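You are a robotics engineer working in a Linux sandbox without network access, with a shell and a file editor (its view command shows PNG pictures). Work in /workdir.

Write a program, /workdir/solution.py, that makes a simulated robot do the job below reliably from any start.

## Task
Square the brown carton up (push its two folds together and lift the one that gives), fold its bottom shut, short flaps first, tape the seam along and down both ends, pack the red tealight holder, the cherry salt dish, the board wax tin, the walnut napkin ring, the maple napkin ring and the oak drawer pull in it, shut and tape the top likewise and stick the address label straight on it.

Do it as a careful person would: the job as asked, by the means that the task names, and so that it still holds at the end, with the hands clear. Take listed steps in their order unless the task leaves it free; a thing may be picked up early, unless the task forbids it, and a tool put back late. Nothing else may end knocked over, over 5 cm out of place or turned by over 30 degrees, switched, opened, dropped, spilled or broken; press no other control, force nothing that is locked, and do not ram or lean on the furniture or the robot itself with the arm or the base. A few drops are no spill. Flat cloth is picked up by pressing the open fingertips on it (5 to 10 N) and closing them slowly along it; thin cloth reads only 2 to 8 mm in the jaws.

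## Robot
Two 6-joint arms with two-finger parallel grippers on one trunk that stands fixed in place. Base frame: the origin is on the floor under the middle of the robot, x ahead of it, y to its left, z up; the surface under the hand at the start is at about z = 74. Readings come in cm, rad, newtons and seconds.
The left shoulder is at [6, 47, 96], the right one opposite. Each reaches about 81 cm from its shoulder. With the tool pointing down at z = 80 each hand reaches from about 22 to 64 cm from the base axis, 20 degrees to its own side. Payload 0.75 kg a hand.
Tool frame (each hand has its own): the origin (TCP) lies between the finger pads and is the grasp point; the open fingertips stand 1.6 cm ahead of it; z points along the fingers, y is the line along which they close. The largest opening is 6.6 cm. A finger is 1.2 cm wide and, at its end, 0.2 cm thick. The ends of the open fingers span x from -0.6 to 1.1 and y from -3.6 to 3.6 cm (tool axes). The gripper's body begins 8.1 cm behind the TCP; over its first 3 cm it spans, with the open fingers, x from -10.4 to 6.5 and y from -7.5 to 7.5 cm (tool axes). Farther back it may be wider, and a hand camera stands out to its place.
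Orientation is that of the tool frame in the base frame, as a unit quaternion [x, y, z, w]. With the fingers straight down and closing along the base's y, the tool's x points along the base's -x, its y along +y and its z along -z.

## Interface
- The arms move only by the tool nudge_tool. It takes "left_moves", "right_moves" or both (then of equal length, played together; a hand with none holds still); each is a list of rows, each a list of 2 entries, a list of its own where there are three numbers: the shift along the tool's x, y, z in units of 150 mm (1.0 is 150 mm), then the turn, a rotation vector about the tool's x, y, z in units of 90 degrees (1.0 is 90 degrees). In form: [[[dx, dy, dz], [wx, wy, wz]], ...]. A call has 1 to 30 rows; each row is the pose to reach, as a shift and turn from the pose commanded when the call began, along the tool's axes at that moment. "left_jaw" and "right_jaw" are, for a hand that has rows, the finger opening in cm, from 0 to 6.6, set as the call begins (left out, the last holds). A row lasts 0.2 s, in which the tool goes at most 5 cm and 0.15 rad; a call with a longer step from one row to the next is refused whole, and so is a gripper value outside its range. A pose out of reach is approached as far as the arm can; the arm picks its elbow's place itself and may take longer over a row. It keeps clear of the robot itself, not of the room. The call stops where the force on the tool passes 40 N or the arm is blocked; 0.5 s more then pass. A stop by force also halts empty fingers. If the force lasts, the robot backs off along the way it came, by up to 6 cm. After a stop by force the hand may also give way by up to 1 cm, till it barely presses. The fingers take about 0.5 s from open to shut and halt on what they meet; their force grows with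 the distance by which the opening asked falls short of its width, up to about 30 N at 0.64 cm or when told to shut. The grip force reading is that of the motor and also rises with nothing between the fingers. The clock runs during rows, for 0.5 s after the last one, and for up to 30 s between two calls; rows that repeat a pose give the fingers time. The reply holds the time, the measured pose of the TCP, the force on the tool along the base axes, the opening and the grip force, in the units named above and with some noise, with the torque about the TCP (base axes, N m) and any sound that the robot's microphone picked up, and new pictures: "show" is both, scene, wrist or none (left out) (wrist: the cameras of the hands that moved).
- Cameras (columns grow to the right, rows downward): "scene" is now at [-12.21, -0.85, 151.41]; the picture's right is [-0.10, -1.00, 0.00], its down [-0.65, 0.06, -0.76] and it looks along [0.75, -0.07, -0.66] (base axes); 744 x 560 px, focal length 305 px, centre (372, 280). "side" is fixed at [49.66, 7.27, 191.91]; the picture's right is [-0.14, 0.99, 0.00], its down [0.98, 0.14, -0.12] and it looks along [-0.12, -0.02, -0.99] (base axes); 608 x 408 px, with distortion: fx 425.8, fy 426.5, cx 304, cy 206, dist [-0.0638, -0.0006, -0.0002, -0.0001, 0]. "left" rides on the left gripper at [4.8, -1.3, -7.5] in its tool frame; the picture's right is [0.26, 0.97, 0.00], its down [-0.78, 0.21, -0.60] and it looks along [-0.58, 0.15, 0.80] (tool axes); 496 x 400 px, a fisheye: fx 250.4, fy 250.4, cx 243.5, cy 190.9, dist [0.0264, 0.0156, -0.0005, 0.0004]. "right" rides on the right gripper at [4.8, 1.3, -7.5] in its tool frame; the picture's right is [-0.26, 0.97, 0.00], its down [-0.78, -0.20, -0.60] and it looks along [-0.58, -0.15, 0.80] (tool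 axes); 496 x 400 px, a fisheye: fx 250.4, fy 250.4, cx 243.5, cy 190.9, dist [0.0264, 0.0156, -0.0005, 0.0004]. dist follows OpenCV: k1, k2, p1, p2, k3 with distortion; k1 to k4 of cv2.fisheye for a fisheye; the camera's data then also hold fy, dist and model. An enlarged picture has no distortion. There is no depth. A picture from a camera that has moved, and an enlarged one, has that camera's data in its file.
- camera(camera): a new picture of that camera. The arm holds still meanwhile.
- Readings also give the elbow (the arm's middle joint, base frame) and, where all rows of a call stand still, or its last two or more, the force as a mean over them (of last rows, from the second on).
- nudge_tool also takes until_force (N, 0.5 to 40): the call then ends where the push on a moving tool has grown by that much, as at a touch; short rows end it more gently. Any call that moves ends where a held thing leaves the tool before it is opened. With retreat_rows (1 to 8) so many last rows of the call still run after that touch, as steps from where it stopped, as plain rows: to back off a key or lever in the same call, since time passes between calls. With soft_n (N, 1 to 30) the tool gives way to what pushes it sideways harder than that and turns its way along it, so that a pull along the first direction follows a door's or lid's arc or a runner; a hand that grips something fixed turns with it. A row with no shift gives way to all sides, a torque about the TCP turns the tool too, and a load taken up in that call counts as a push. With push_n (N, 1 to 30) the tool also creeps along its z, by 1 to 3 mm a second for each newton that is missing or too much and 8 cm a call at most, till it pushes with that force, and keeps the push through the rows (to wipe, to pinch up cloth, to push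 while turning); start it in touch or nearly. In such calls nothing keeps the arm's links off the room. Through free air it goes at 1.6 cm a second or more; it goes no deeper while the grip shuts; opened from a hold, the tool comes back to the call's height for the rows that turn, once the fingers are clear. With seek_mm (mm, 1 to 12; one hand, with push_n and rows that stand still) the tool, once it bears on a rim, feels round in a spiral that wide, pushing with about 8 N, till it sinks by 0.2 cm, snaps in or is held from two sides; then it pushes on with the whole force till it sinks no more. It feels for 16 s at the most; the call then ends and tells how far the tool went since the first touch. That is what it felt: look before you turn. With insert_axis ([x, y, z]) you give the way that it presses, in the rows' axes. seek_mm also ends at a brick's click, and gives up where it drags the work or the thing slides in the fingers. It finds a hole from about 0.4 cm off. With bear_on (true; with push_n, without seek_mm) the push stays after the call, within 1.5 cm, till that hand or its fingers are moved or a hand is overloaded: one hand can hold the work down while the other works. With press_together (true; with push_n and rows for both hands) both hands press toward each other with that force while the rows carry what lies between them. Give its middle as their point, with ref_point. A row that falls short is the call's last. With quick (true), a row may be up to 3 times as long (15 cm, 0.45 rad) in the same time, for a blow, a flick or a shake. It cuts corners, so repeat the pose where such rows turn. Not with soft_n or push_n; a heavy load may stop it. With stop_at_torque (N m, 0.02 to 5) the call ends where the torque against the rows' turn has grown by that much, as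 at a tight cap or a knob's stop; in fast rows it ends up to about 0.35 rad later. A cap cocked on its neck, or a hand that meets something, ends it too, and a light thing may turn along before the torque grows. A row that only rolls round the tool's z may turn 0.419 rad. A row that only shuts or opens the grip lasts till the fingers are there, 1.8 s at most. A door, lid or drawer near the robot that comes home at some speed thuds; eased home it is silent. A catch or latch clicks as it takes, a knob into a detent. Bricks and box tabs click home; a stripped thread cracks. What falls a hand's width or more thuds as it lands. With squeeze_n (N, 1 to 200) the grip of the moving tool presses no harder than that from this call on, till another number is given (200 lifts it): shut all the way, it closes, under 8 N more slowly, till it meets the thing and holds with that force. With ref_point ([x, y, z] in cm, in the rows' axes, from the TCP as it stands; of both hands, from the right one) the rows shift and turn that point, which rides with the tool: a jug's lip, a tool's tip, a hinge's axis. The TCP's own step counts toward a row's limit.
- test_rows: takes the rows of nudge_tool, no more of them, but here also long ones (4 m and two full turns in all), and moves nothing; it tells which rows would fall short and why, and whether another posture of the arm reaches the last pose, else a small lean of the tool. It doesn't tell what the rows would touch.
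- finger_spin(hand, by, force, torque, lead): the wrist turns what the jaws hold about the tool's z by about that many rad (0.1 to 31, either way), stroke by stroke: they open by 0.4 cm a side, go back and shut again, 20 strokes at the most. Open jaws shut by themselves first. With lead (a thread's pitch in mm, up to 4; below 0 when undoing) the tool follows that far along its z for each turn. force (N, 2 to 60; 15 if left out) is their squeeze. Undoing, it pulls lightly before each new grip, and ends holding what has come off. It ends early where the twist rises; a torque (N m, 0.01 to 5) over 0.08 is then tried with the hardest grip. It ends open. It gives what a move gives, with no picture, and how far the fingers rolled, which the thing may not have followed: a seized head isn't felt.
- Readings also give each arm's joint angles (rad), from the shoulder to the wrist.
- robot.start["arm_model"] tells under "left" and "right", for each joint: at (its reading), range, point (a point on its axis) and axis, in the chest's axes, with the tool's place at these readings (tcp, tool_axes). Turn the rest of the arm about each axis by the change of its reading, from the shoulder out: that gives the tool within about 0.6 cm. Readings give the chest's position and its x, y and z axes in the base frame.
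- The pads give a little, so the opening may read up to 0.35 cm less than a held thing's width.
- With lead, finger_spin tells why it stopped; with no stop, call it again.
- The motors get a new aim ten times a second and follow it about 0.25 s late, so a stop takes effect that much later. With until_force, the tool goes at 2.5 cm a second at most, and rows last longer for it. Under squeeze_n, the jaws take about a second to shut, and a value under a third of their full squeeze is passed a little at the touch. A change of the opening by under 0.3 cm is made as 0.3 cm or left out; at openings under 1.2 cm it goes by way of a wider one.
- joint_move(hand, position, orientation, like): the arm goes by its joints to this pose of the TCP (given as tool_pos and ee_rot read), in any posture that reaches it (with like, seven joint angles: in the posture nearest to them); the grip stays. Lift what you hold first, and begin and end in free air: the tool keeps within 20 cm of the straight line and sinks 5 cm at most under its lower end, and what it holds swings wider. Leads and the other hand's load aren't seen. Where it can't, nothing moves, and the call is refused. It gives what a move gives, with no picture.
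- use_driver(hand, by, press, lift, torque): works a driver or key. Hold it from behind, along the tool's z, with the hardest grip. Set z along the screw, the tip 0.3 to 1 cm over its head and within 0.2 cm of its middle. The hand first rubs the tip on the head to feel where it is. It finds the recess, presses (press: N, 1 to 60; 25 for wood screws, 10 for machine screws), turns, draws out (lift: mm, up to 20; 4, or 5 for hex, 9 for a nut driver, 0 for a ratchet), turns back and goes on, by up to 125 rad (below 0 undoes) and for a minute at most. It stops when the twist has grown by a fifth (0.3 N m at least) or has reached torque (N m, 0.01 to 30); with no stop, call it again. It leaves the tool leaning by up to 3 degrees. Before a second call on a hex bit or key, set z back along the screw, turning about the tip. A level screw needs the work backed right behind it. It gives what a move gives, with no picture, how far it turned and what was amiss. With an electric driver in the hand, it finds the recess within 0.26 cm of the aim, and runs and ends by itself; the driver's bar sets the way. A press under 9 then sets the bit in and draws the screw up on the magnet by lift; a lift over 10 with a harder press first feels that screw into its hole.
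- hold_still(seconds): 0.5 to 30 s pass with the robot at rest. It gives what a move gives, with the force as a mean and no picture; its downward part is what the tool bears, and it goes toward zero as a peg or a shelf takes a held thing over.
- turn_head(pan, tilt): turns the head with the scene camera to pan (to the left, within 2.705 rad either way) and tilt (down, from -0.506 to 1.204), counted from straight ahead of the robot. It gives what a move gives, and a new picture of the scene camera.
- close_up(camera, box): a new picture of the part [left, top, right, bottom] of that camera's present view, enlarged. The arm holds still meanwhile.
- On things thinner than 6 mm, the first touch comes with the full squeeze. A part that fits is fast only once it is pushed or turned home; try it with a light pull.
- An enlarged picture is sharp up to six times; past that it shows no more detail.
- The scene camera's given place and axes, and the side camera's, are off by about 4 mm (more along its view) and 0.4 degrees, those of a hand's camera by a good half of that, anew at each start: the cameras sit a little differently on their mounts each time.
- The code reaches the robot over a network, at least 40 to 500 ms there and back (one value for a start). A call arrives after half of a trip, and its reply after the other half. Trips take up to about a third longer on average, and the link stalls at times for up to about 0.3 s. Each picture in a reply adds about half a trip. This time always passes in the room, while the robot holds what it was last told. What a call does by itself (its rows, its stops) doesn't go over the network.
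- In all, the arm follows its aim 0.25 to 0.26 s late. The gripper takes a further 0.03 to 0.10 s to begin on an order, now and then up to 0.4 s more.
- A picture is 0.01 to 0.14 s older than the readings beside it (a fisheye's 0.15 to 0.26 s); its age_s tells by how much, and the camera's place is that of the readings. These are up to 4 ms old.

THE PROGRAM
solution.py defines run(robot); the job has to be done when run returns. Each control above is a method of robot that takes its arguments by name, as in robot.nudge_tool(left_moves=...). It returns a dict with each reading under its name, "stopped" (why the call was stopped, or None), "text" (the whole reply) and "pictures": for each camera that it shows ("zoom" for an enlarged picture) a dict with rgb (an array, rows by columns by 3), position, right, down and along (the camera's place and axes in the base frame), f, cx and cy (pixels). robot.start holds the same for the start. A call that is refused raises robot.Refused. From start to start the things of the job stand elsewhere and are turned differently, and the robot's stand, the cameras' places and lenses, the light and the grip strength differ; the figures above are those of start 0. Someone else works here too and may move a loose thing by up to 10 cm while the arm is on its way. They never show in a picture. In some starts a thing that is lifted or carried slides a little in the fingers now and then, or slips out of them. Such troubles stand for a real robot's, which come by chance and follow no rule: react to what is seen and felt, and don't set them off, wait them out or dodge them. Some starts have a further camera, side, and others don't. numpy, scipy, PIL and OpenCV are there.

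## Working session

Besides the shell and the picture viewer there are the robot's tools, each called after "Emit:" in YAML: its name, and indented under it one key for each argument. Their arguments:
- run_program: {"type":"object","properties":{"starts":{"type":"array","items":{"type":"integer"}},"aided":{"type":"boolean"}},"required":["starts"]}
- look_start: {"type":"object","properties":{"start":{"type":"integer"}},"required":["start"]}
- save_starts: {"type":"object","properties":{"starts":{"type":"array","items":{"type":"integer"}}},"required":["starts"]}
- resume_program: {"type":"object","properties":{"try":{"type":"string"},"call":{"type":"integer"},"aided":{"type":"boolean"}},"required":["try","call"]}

Start 0 reads:
time: 0.0
left_tool_pos: [37.23, 35.49, 102.64]
left_ee_rot: [0.001, 1.0, 0.003, -0.005]
left_force: [-0.2, -1.7, -0.9]
left_moment: [0.0, 0.04, 0.0]
left_gripper_width: 6.6
left_grasp_force: 0.1
left_joint angles: [0.353, -0.073, 0.0, 1.768, 0.0, 1.457, 0.351]
left_elbow: [9.51, 45.7, 126.41]
right_tool_pos: [28.68, 2.02, 94.79]
right_ee_rot: [-0.002, 1.0, -0.009, -0.003]
right_force: [-0.5, -0.6, 0.2]
right_moment: [-0.02, 0.01, 0.03]
right_gripper_width: 6.6
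right_grasp_force: 0.1
right_joint angles: [1.138, 0.728, 0.0, 0.833, 0.0, 1.6, 1.133]
right_elbow: [16.21, -24.91, 114.5]
chest position: [0.0, -0.01, 96.0]
chest axes: [[1.0, 0.0, 0.0], [0.0, 1.0, 0.0], [0.0, 0.0, 1.0]]
head pan, tilt: [-0.099, 0.714]
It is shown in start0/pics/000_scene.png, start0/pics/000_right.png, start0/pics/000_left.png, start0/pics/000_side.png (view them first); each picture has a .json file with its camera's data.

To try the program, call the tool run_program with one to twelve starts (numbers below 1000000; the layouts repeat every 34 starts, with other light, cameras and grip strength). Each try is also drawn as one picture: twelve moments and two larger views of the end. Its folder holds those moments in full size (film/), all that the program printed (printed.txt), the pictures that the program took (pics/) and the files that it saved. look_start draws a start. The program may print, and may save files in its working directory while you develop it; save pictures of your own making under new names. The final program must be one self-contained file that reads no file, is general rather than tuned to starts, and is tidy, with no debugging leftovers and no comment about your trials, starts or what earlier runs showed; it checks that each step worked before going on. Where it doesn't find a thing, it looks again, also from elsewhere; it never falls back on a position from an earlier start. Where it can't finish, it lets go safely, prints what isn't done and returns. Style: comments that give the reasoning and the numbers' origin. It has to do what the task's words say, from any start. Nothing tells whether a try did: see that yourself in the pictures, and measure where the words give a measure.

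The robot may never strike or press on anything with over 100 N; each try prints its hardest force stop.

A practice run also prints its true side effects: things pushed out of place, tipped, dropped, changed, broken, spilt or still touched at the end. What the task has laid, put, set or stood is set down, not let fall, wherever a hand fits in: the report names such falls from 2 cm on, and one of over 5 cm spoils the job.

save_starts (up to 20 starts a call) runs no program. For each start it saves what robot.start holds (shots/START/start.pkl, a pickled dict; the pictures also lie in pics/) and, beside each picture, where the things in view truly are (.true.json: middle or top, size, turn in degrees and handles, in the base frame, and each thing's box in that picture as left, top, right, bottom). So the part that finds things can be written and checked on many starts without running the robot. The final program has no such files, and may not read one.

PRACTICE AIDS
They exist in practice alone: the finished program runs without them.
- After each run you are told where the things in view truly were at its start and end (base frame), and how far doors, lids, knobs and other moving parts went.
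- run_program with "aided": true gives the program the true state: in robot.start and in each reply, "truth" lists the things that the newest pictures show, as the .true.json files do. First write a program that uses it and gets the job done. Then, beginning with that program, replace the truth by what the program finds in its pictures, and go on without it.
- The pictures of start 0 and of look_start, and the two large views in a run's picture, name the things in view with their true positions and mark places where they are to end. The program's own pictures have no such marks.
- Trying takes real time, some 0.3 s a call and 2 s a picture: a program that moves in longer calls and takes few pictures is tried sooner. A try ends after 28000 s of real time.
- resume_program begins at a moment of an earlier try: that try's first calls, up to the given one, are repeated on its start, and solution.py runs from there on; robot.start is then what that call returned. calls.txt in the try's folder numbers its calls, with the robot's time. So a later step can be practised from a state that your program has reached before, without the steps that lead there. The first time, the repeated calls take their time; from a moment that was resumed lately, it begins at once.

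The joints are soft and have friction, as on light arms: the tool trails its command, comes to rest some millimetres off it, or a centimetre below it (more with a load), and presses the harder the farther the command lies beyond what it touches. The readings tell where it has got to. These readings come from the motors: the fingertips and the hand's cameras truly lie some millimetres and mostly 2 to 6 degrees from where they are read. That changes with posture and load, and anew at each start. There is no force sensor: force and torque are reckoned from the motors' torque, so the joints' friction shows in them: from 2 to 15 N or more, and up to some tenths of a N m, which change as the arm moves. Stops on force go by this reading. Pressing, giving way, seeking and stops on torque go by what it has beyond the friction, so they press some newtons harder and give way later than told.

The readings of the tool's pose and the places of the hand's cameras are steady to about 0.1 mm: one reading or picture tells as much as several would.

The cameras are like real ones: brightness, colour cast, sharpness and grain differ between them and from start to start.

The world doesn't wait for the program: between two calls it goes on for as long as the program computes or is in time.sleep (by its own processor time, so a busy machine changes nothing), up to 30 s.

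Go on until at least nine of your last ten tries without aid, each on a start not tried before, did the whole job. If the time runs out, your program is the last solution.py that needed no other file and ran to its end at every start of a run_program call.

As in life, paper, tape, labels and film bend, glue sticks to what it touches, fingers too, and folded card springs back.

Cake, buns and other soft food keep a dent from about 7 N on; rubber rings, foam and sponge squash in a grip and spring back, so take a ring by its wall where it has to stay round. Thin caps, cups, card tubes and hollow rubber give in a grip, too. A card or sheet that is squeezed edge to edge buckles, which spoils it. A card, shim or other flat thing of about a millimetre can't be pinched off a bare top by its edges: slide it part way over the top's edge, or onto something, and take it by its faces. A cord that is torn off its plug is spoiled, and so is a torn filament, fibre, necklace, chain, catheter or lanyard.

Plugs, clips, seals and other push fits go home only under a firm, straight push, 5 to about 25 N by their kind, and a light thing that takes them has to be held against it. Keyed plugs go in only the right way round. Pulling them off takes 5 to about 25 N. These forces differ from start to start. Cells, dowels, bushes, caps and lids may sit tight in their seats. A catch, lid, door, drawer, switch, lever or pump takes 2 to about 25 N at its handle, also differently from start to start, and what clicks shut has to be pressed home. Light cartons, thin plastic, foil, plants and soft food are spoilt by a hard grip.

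```bash
cd /workdir; ls -laR . | head -50; cat start0/pics/*.json; nproc; free -g; python3 --version
```

```text
.:
total 16
drwxr-xr-x  4 agent agent 4096 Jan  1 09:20 .
drwxr-xr-x 22 root  root  4096 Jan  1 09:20 ..
drwxr-xr-x  2 agent agent 4096 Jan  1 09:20 pics
drwxr-xr-x  3 agent agent 4096 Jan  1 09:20 start0

./pics:
total 8
drwxr-xr-x 2 agent agent 4096 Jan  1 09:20 .
drwxr-xr-x 4 agent agent 4096 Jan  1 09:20 ..

./start0:
total 12
drwxr-xr-x 3 agent agent 4096 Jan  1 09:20 .
drwxr-xr-x 4 agent agent 4096 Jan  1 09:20 ..
drwxr-xr-x 2 agent agent 4096 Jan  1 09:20 pics

./start0/pics:
total 1420
drwxr-xr-x 2 agent agent   4096 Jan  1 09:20 .
drwxr-xr-x 3 agent agent   4096 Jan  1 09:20 ..
-rw-r--r-- 1 agent agent    270 Jan  1  1970 000_left.json
-rw-r--r-- 1 agent agent 262267 Jan  1  1970 000_left.png
-rw-r--r-- 1 agent agent    272 Jan  1  1970 000_right.json
-rw-r--r-- 1 agent agent 283380 Jan  1  1970 000_right.png
-rw-r--r-- 1 agent agent    197 Jan  1  1970 000_scene.json
-rw-r--r-- 1 agent agent 539913 Jan  1  1970 000_scene.png
-rw-r--r-- 1 agent agent    271 Jan  1  1970 000_side.json
-rw-r--r-- 1 agent agent 334934 Jan  1  1970 000_side.png
{"position": [32.6, 34.15, 110.28], "right": [-0.2544, 0.9671, 0.0076], "down": [0.7816, 0.201, 0.5904], "along": [0.5694, 0.1561, -0.8071], "f": 250.4, "cx": 243.5, "cy": 190.9, "fy": 250.4, "dist": [0.0264, 0.0156, -0.0005, 0.0004], "model": "fisheye", "age_s": 0.232}{"position": [23.97, 3.34, 102.33], "right": [0.2513, 0.9677, -0.0173], "down": [0.7801, -0.1918, 0.5956], "along": [0.573, -0.1632, -0.8032], "f": 250.4, "cx": 243.5, "cy": 190.9, "fy": 250.4, "dist": [0.0264, 0.0156, -0.0005, 0.0004], "model": "fisheye", "age_s": 0.169}{"position": [-12.21, -0.85, 151.41], "right": [-0.0987, -0.9951, 0.0], "down":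 [-0.6518, 0.0646, -0.7556], "along": [0.7519, -0.0746, -0.655], "f": 305.0, "cx": 372.0, "cy": 280.0, "age_s": 0.026}{"position": [49.66, 7.27, 191.91], "right": [-0.144, 0.9896, 0.0], "down": [0.9827, 0.143, -0.118], "along": [-0.1168, -0.017, -0.993], "f": 425.8, "cx": 304.0, "cy": 206.0, "fy": 426.5, "dist": [-0.0638, -0.0006, -0.0002, -0.0001, 0], "model": "radial", "age_s": 0.043}2
               total        used        free      shared  buff/cache   available
Mem:               3           0           3           0           0           3
Swap:              0           0           0
Python 3.13.15
```

View /workdir/start0/pics/000_scene.png

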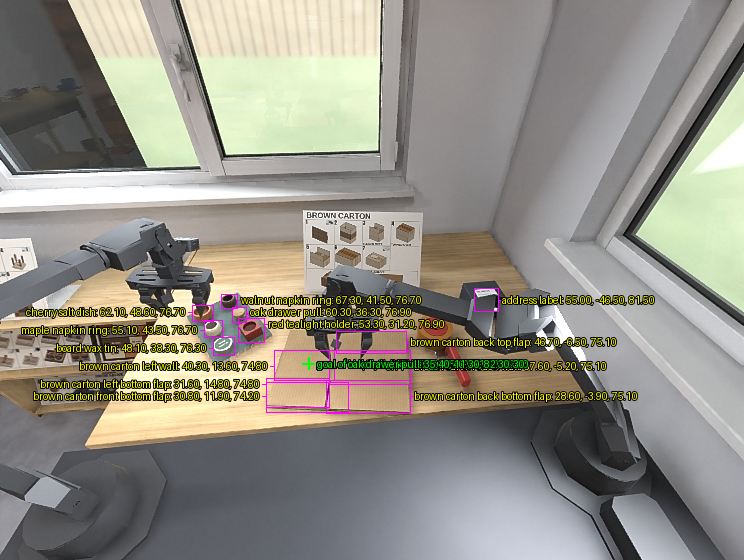

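View /workdir/start0/pics/000_side.png

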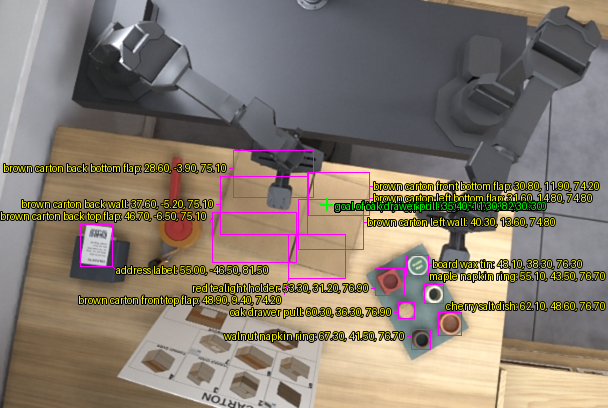

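View /workdir/start0/pics/000_right.png

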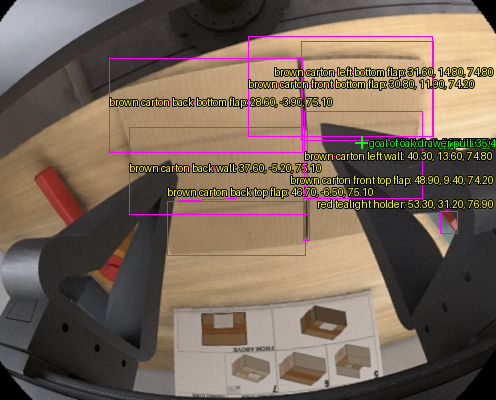

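View /workdir/start0/pics/000_left.png

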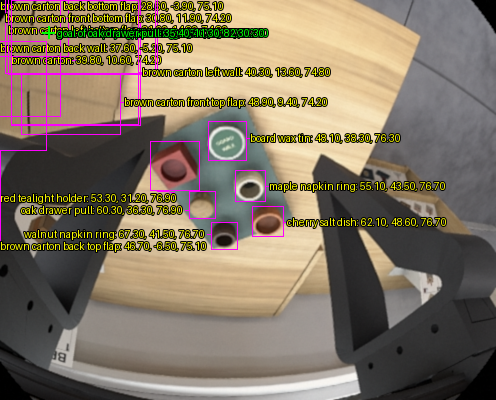

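Emit:
save_starts:
  starts: [0,1,2,3,4,5,6,7,8,9,10,11,12,13,14,15,16,17,18,19]

```text
shots/0: start.pkl, pics/000_scene.true.json, pics/000_right.true.json, pics/000_left.true.json, pics/000_side.true.json
shots/1: start.pkl, pics/000_scene.true.json, pics/000_right.true.json, pics/000_left.true.json, pics/000_side.true.json
shots/2: start.pkl, pics/000_scene.true.json, pics/000_right.true.json, pics/000_left.true.json, pics/000_side.true.json
shots/3: start.pkl, pics/000_scene.true.json, pics/000_right.true.json, pics/000_left.true.json, pics/000_side.true.json
shots/4: start.pkl, pics/000_scene.true.json, pics/000_right.true.json, pics/000_left.true.json, pics/000_side.true.json
shots/5: start.pkl, pics/000_scene.true.json, pics/000_right.true.json, pics/000_left.true.json, pics/000_side.true.json
shots/6: start.pkl, pics/000_scene.true.json, pics/000_right.true.json, pics/000_left.true.json, pics/000_side.true.json
shots/7: start.pkl, pics/000_scene.true.json, pics/000_right.true.json, pics/000_left.true.json, pics/000_side.true.json
shots/8: start.pkl, pics/000_scene.true.json, pics/000_right.true.json, pics/000_left.true.json, pics/000_side.true.json
shots/9: start.pkl, pics/000_scene.true.json, pics/000_right.true.json, pics/000_left.true.json, pics/000_side.true.json
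shots/10: start.pkl, pics/000_scene.true.json, pics/000_right.true.json, pics/000_left.true.json, pics/000_side.true.json
shots/11: start.pkl, pics/000_scene.true.json, pics/000_right.true.json, pics/000_left.true.json, pics/000_side.true.json
shots/12: start.pkl, pics/000_scene.true.json, pics/000_right.true.json, pics/000_left.true.json, pics/000_side.true.json
shots/13: start.pkl, pics/000_scene.true.json, pics/000_right.true.json, pics/000_left.true.json, pics/000_side.true.json
shots/14: start.pkl, pics/000_scene.true.json, pics/000_right.true.json, pics/000_left.true.json, pics/000_side.true.json
shots/15: start.pkl, pics/000_scene.true.json, pics/000_right.true.json, pics/000_left.true.json, pics/000_side.true.json
shots/16: start.pkl, pics/000_scene.true.json, pics/000_right.true.json, pics/000_left.true.json, pics/000_side.true.json
shots/17: start.pkl, pics/000_scene.true.json, pics/000_right.true.json, pics/000_left.true.json, pics/000_side.true.json
shots/18: start.pkl, pics/000_scene.true.json, pics/000_right.true.json, pics/000_left.true.json, pics/000_side.true.json
shots/19: start.pkl, pics/000_scene.true.json, pics/000_right.true.json, pics/000_left.true.json, pics/000_side.true.json
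```

Emit:
save_starts:
  starts: [20,21,22,23,24,25,26,27,28,29,30,31,32,33]

```text
shots/20: start.pkl, pics/000_scene.true.json, pics/000_right.true.json, pics/000_left.true.json, pics/000_side.true.json
shots/21: start.pkl, pics/000_scene.true.json, pics/000_right.true.json, pics/000_left.true.json, pics/000_side.true.json
shots/22: start.pkl, pics/000_scene.true.json, pics/000_right.true.json, pics/000_left.true.json, pics/000_side.true.json
shots/23: start.pkl, pics/000_scene.true.json, pics/000_right.true.json, pics/000_left.true.json, pics/000_side.true.json
shots/24: start.pkl, pics/000_scene.true.json, pics/000_right.true.json, pics/000_left.true.json, pics/000_side.true.json
shots/25: start.pkl, pics/000_scene.true.json, pics/000_right.true.json, pics/000_left.true.json, pics/000_side.true.json
shots/26: start.pkl, pics/000_scene.true.json, pics/000_right.true.json, pics/000_left.true.json, pics/000_side.true.json
shots/27: start.pkl, pics/000_scene.true.json, pics/000_right.true.json, pics/000_left.true.json, pics/000_side.true.json
shots/28: start.pkl, pics/000_scene.true.json, pics/000_right.true.json, pics/000_left.true.json, pics/000_side.true.json
shots/29: start.pkl, pics/000_scene.true.json, pics/000_right.true.json, pics/000_left.true.json, pics/000_side.true.json
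shots/30: start.pkl, pics/000_scene.true.json, pics/000_right.true.json, pics/000_left.true.json, pics/000_side.true.json
shots/31: start.pkl, pics/000_scene.true.json, pics/000_right.true.json, pics/000_left.true.json, pics/000_side.true.json
shots/32: start.pkl, pics/000_scene.true.json, pics/000_right.true.json, pics/000_left.true.json, pics/000_side.true.json
shots/33: start.pkl, pics/000_scene.true.json, pics/000_right.true.json, pics/000_left.true.json, pics/000_side.true.json
```

```bash
cd /workdir; ls -R shots/0; cat shots/0/pics/000_side.true.json; echo; python3 -c "
import pickle
d=pickle.load(open('shots/0/start.pkl','rb'))
for k,v in d.items():
    if k=='pictures':
        for c,p in v.items(): print(c,{a:(b if a!='rgb' else b.shape) for a,b in p.items()})
    else: print(k,':',v)
"
```

```text
shots/0:
pics
start.pkl

shots/0/pics:
000_left.json
000_left.png
000_left.true.json
000_right.json
000_right.png
000_right.true.json
000_scene.json
000_scene.png
000_scene.true.json
000_side.json
000_side.png
000_side.true.json
{"time_s": 0.0, "things": [{"name": "brown carton", "centre": [39.8, 10.6, 74.2], "size": [22.0, 10.1, 0.4], "yaw": -98.0, "tilt": 0, "foot_top_z": [74.0, 74.3]}, {"name": "red tealight holder", "centre": [53.3, 31.2, 76.9], "size": [5.2, 5.2, 3.4], "yaw": 126.0, "tilt": 0, "foot_top_z": [75.2, 78.6], "box": [375, 268, 404, 295]}, {"name": "brown carton inside", "top": [35.4, 11.3, 82.3], "size": [20.8, 14.8], "yaw": -98.0}, {"name": "cherry salt dish", "centre": [62.1, 48.6, 76.7], "size": [5.6, 5.6, 3.0], "yaw": 126.0, "tilt": 0, "foot_top_z": [75.2, 78.2], "box": [438, 312, 461, 335]}, {"name": "board wax tin", "centre": [48.1, 38.3, 76.3], "size": [5.5, 5.5, 2.3], "yaw": 126.0, "tilt": 0, "foot_top_z": [75.2, 77.5], "box": [406, 255, 428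, 275]}, {"name": "walnut napkin ring", "centre": [67.3, 41.5, 76.7], "size": [4.7, 4.7, 3.0], "yaw": 126.0, "tilt": 0, "foot_top_z": [75.2, 78.2], "box": [411, 329, 430, 349]}, {"name": "maple napkin ring", "centre": [55.1, 43.5, 76.7], "size": [4.7, 4.7, 3.0], "yaw": 126.0, "tilt": 0, "foot_top_z": [75.2, 78.2], "box": [424, 284, 443, 303]}, {"name": "oak drawer pull", "centre": [60.3, 36.3, 76.9], "size": [4.2, 4.2, 3.5], "yaw": 126.0, "tilt": 0, "foot_top_z": [75.2, 78.7], "box": [398, 302, 414, 318]}, {"name": "address label", "centre": [55.0, -46.5, 81.5], "size": [7.0, 10.0, 0.0], "yaw": -88.0, "tilt": 0, "foot_top_z": [81.4, 81.6], "box": [80, 224, 112, 266]}, {"name": "brown carton back bottom flap", "centre": [28.6, -3.9, 75.1], "handles": [[24.9, -7.0, 75.1]], "moves": "turns", "axis": [-0.14, -0.99, 0.0], "pivot": [32.6, -4.5, 75.1], "now": 0.0, "shut_open": [90.0, 0.0], "box": [233, 150, 313, 197]}, {"name": "brown carton back wall", "centre": [37.6, -5.2, 75.1], "moves": "turns", "axis": [-0.99, 0.14, 0.0], "pivot": [36.1, -16.1, 74.9], "now": 178.0, "shut_open": [90.0, 0.0], "box": [220, 176, 307, 234]}, {"name": "brown carton front bottom flap", "centre": [30.8, 11.9, 74.2], "handles": [[28.1, 15.9, 74.2]], "moves": "turns", "axis": [0.14, 0.99, 0.0], "pivot": [34.8, 11.3, 74.2], "now": 0.0, "shut_open": [90.0, 0.0], "box": [307, 172, 369, 199]}, {"name": "brown carton left bottom flap", "centre": [31.6, 14.8, 74.8], "handles": [[28.0, 12.7, 74.9]], "moves": "turns", "axis": [-0.14, -0.99, 0.03], "pivot": [35.6, 14.3, 74.8], "now": 0.0, "shut_open": [90.0, 0.0], "box": [308, 172, 369, 215]}, {"name": "brown carton left wall", "centre": [40.3, 13.6, 74.8], "moves": "turns", "axis": [-0.99, 0.14, 0.0], "pivot": [39.1, 5.7, 74.9], "now": 2.0, "shut_open": [90.0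, 0.0], "box": [298, 199, 363, 249]}, {"name": "brown carton back top flap", "centre": [46.7, -6.5, 75.1], "handles": [[49.9, -6.9, 75.1]], "moves": "turns", "axis": [0.14, 0.99, 0.0], "pivot": [42.6, -5.9, 75.1], "now": 0.0, "shut_open": [90.0, 0.0], "box": [212, 212, 296, 262]}, {"name": "brown carton front top flap", "centre": [48.9, 9.4, 74.2], "handles": [[52.1, 8.9, 74.2]], "moves": "turns", "axis": [-0.14, -0.99, 0.0], "pivot": [44.9, 9.9, 74.2], "now": 0.0, "shut_open": [90.0, 0.0], "box": [288, 234, 345, 278]}]}
stopped : None
text : time: 0.0
left_tool_pos: [37.23, 35.49, 102.64]
left_ee_rot: [0.001, 1.0, 0.003, -0.005]
left_force: [-0.2, -1.7, -0.9]
left_moment: [0.0, 0.04, 0.0]
left_gripper_width: 6.6
left_grasp_force: 0.1
left_joint angles: [0.353, -0.073, 0.0, 1.768, 0.0, 1.457, 0.351]
left_elbow: [9.51, 45.7, 126.41]
right_tool_pos: [28.68, 2.02, 94.79]
right_ee_rot: [-0.002, 1.0, -0.009, -0.003]
right_force: [-0.5, -0.6, 0.2]
right_moment: [-0.02, 0.01, 0.03]
right_gripper_width: 6.6
right_grasp_force: 0.1
right_joint angles: [1.138, 0.728, 0.0, 0.833, 0.0, 1.6, 1.133]
right_elbow: [16.21, -24.91, 114.5]
chest position: [0.0, -0.01, 96.0]
chest axes: [[1.0, 0.0, 0.0], [0.0, 1.0, 0.0], [0.0, 0.0, 1.0]]
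head pan, tilt: [-0.099, 0.714]
time : 0.0
left_tool_pos : [37.23, 35.49, 102.64]
left_ee_rot : [0.001, 1.0, 0.003, -0.005]
left_force : [-0.2, -1.7, -0.9]
left_moment : [0.0, 0.04, 0.0]
left_gripper_width : 6.6
left_grasp_force : 0.1
left_joint angles : [0.353, -0.073, 0.0, 1.768, 0.0, 1.457, 0.351]
left_elbow : [9.51, 45.7, 126.41]
right_tool_pos : [28.68, 2.02, 94.79]
right_ee_rot : [-0.002, 1.0, -0.009, -0.003]
right_force : [-0.5, -0.6, 0.2]
right_moment : [-0.02, 0.01, 0.03]
right_gripper_width : 6.6
right_grasp_force : 0.1
right_joint angles : [1.138, 0.728, 0.0, 0.833, 0.0, 1.6, 1.133]
right_elbow : [16.21, -24.91, 114.5]
chest position : [0.0, -0.01, 96.0]
chest axes : [[1.0, 0.0, 0.0], [0.0, 1.0, 0.0], [0.0, 0.0, 1.0]]
head pan, tilt : [-0.099, 0.714]
scene {'position': array([-12.21,  -0.85, 151.41]), 'right': array([-0.0987, -0.9951,  0.    ]), 'down': array([-0.6518,  0.0646, -0.7556]), 'along': array([ 0.7519, -0.0746, -0.655 ]), 'f': 305.0, 'cx': 372.0, 'cy': 280.0, 'age_s': 0.026, 'rgb': (560, 744, 3)}
right {'position': array([ 23.97,   3.34, 102.33]), 'right': array([ 0.2513,  0.9677, -0.0173]), 'down': array([ 0.7801, -0.1918,  0.5956]), 'along': array([ 0.573 , -0.1632, -0.8032]), 'f': 250.4, 'cx': 243.5, 'cy': 190.9, 'fy': 250.4, 'dist': array([ 0.0264,  0.0156, -0.0005,  0.0004]), 'model': 'fisheye', 'age_s': 0.169, 'rgb': (400, 496, 3)}
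left {'position': array([ 32.6 ,  34.15, 110.28]), 'right': array([-0.2544,  0.9671,  0.0076]), 'down': array([0.7816, 0.201 , 0.5904]), 'along': array([ 0.5694,  0.1561, -0.8071]), 'f': 250.4, 'cx': 243.5, 'cy': 190.9, 'fy': 250.4, 'dist': array([ 0.0264,  0.0156, -0.0005,  0.0004]), 'model': 'fisheye', 'age_s': 0.232, 'rgb': (400, 496, 3)}
side {'position': array([ 49.66,   7.27, 191.91]), 'right': array([-0.144 ,  0.9896,  0.    ]), 'down': array([ 0.9827,  0.143 , -0.118 ]), 'along': array([-0.1168, -0.017 , -0.993 ]), 'f': 425.8, 'cx': 304.0, 'cy': 206.0, 'fy': 426.5, 'dist': array([-0.0638, -0.0006, -0.0002, -0.0001,  0.    ]), 'model': 'radial', 'age_s': 0.043, 'rgb': (408, 608, 3)}
arm_model : {'left': {'at': [0.35273, -0.07243, 0.0, 1.76872, -0.00052, 1.45805, 0.34994], 'range': [[-3.05433, 3.05433], [-1.81514, 1.22173], [0.0, 0.0], [0.03491, 3.10669], [-3.05433, 3.05433], [-1.8326, 2.19911], [-3.05433, 3.05433]], 'point': [[6.0, 47.0, -4.8], [6.0, 47.0, 0.0], [6.0, 47.0, 0.0], [9.53, 45.7, 30.35], [28.16, 38.84, 27.85], [37.47, 35.42, 26.6], [37.34, 35.47, 16.13]], 'axis': [[0.0, 0.0, -1.0], [0.3455, 0.9384, 0.0], [0.0, 0.0, 0.0], [0.3455, 0.9384, 0.0], [-0.9311, 0.3428, 0.1251], [0.3455, 0.9384, 0.0004], [0.0118, -0.0048, 0.9999]], 'slides': [False, False, False, False, False, False, False], 'tcp': [37.24, 35.51, 6.63], 'tool_axes': [[-0.9999, 0.002, 0.011], [0.0021, 1.0, 0.0048], [-0.011, 0.0048, -0.9999]]}, 'right': {'at': [1.13743, 0.7271, 0.0, 0.83322, 0.00017, 1.60029, 1.13237], 'range': [[-3.05433, 3.05433], [-1.81514, 1.22173], [0.0, 0.0], [0.03491, 3.10669], [-3.05433, 3.05433], [-1.8326, 2.19911], [-3.05433, 3.05433]], 'point': [[6.0, -47.0, -4.8], [6.0, -47.0, 0.0], [6.0, -47.0, 0.0], [16.24, -24.86, 18.45], [24.64, -6.71, 18.66], [28.84, 2.36, 18.77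], [28.75, 2.18, 8.3]], 'axis': [[0.0, 0.0, 1.0], [-0.9076, 0.4199, 0.0], [0.0, 0.0, 0.0], [-0.9076, 0.4199, 0.0], [0.4199, 0.9075, 0.0105], [-0.9076, 0.4199, 0.0001], [-0.0081, -0.0172, -0.9998]], 'slides': [False, False, False, False, False, False, False], 'tcp': [28.68, 2.02, -1.2], 'tool_axes': [[-1.0, -0.0043, 0.0074], [-0.0044, 0.9998, -0.0171], [-0.0073, -0.0172, -0.9998]]}}
```

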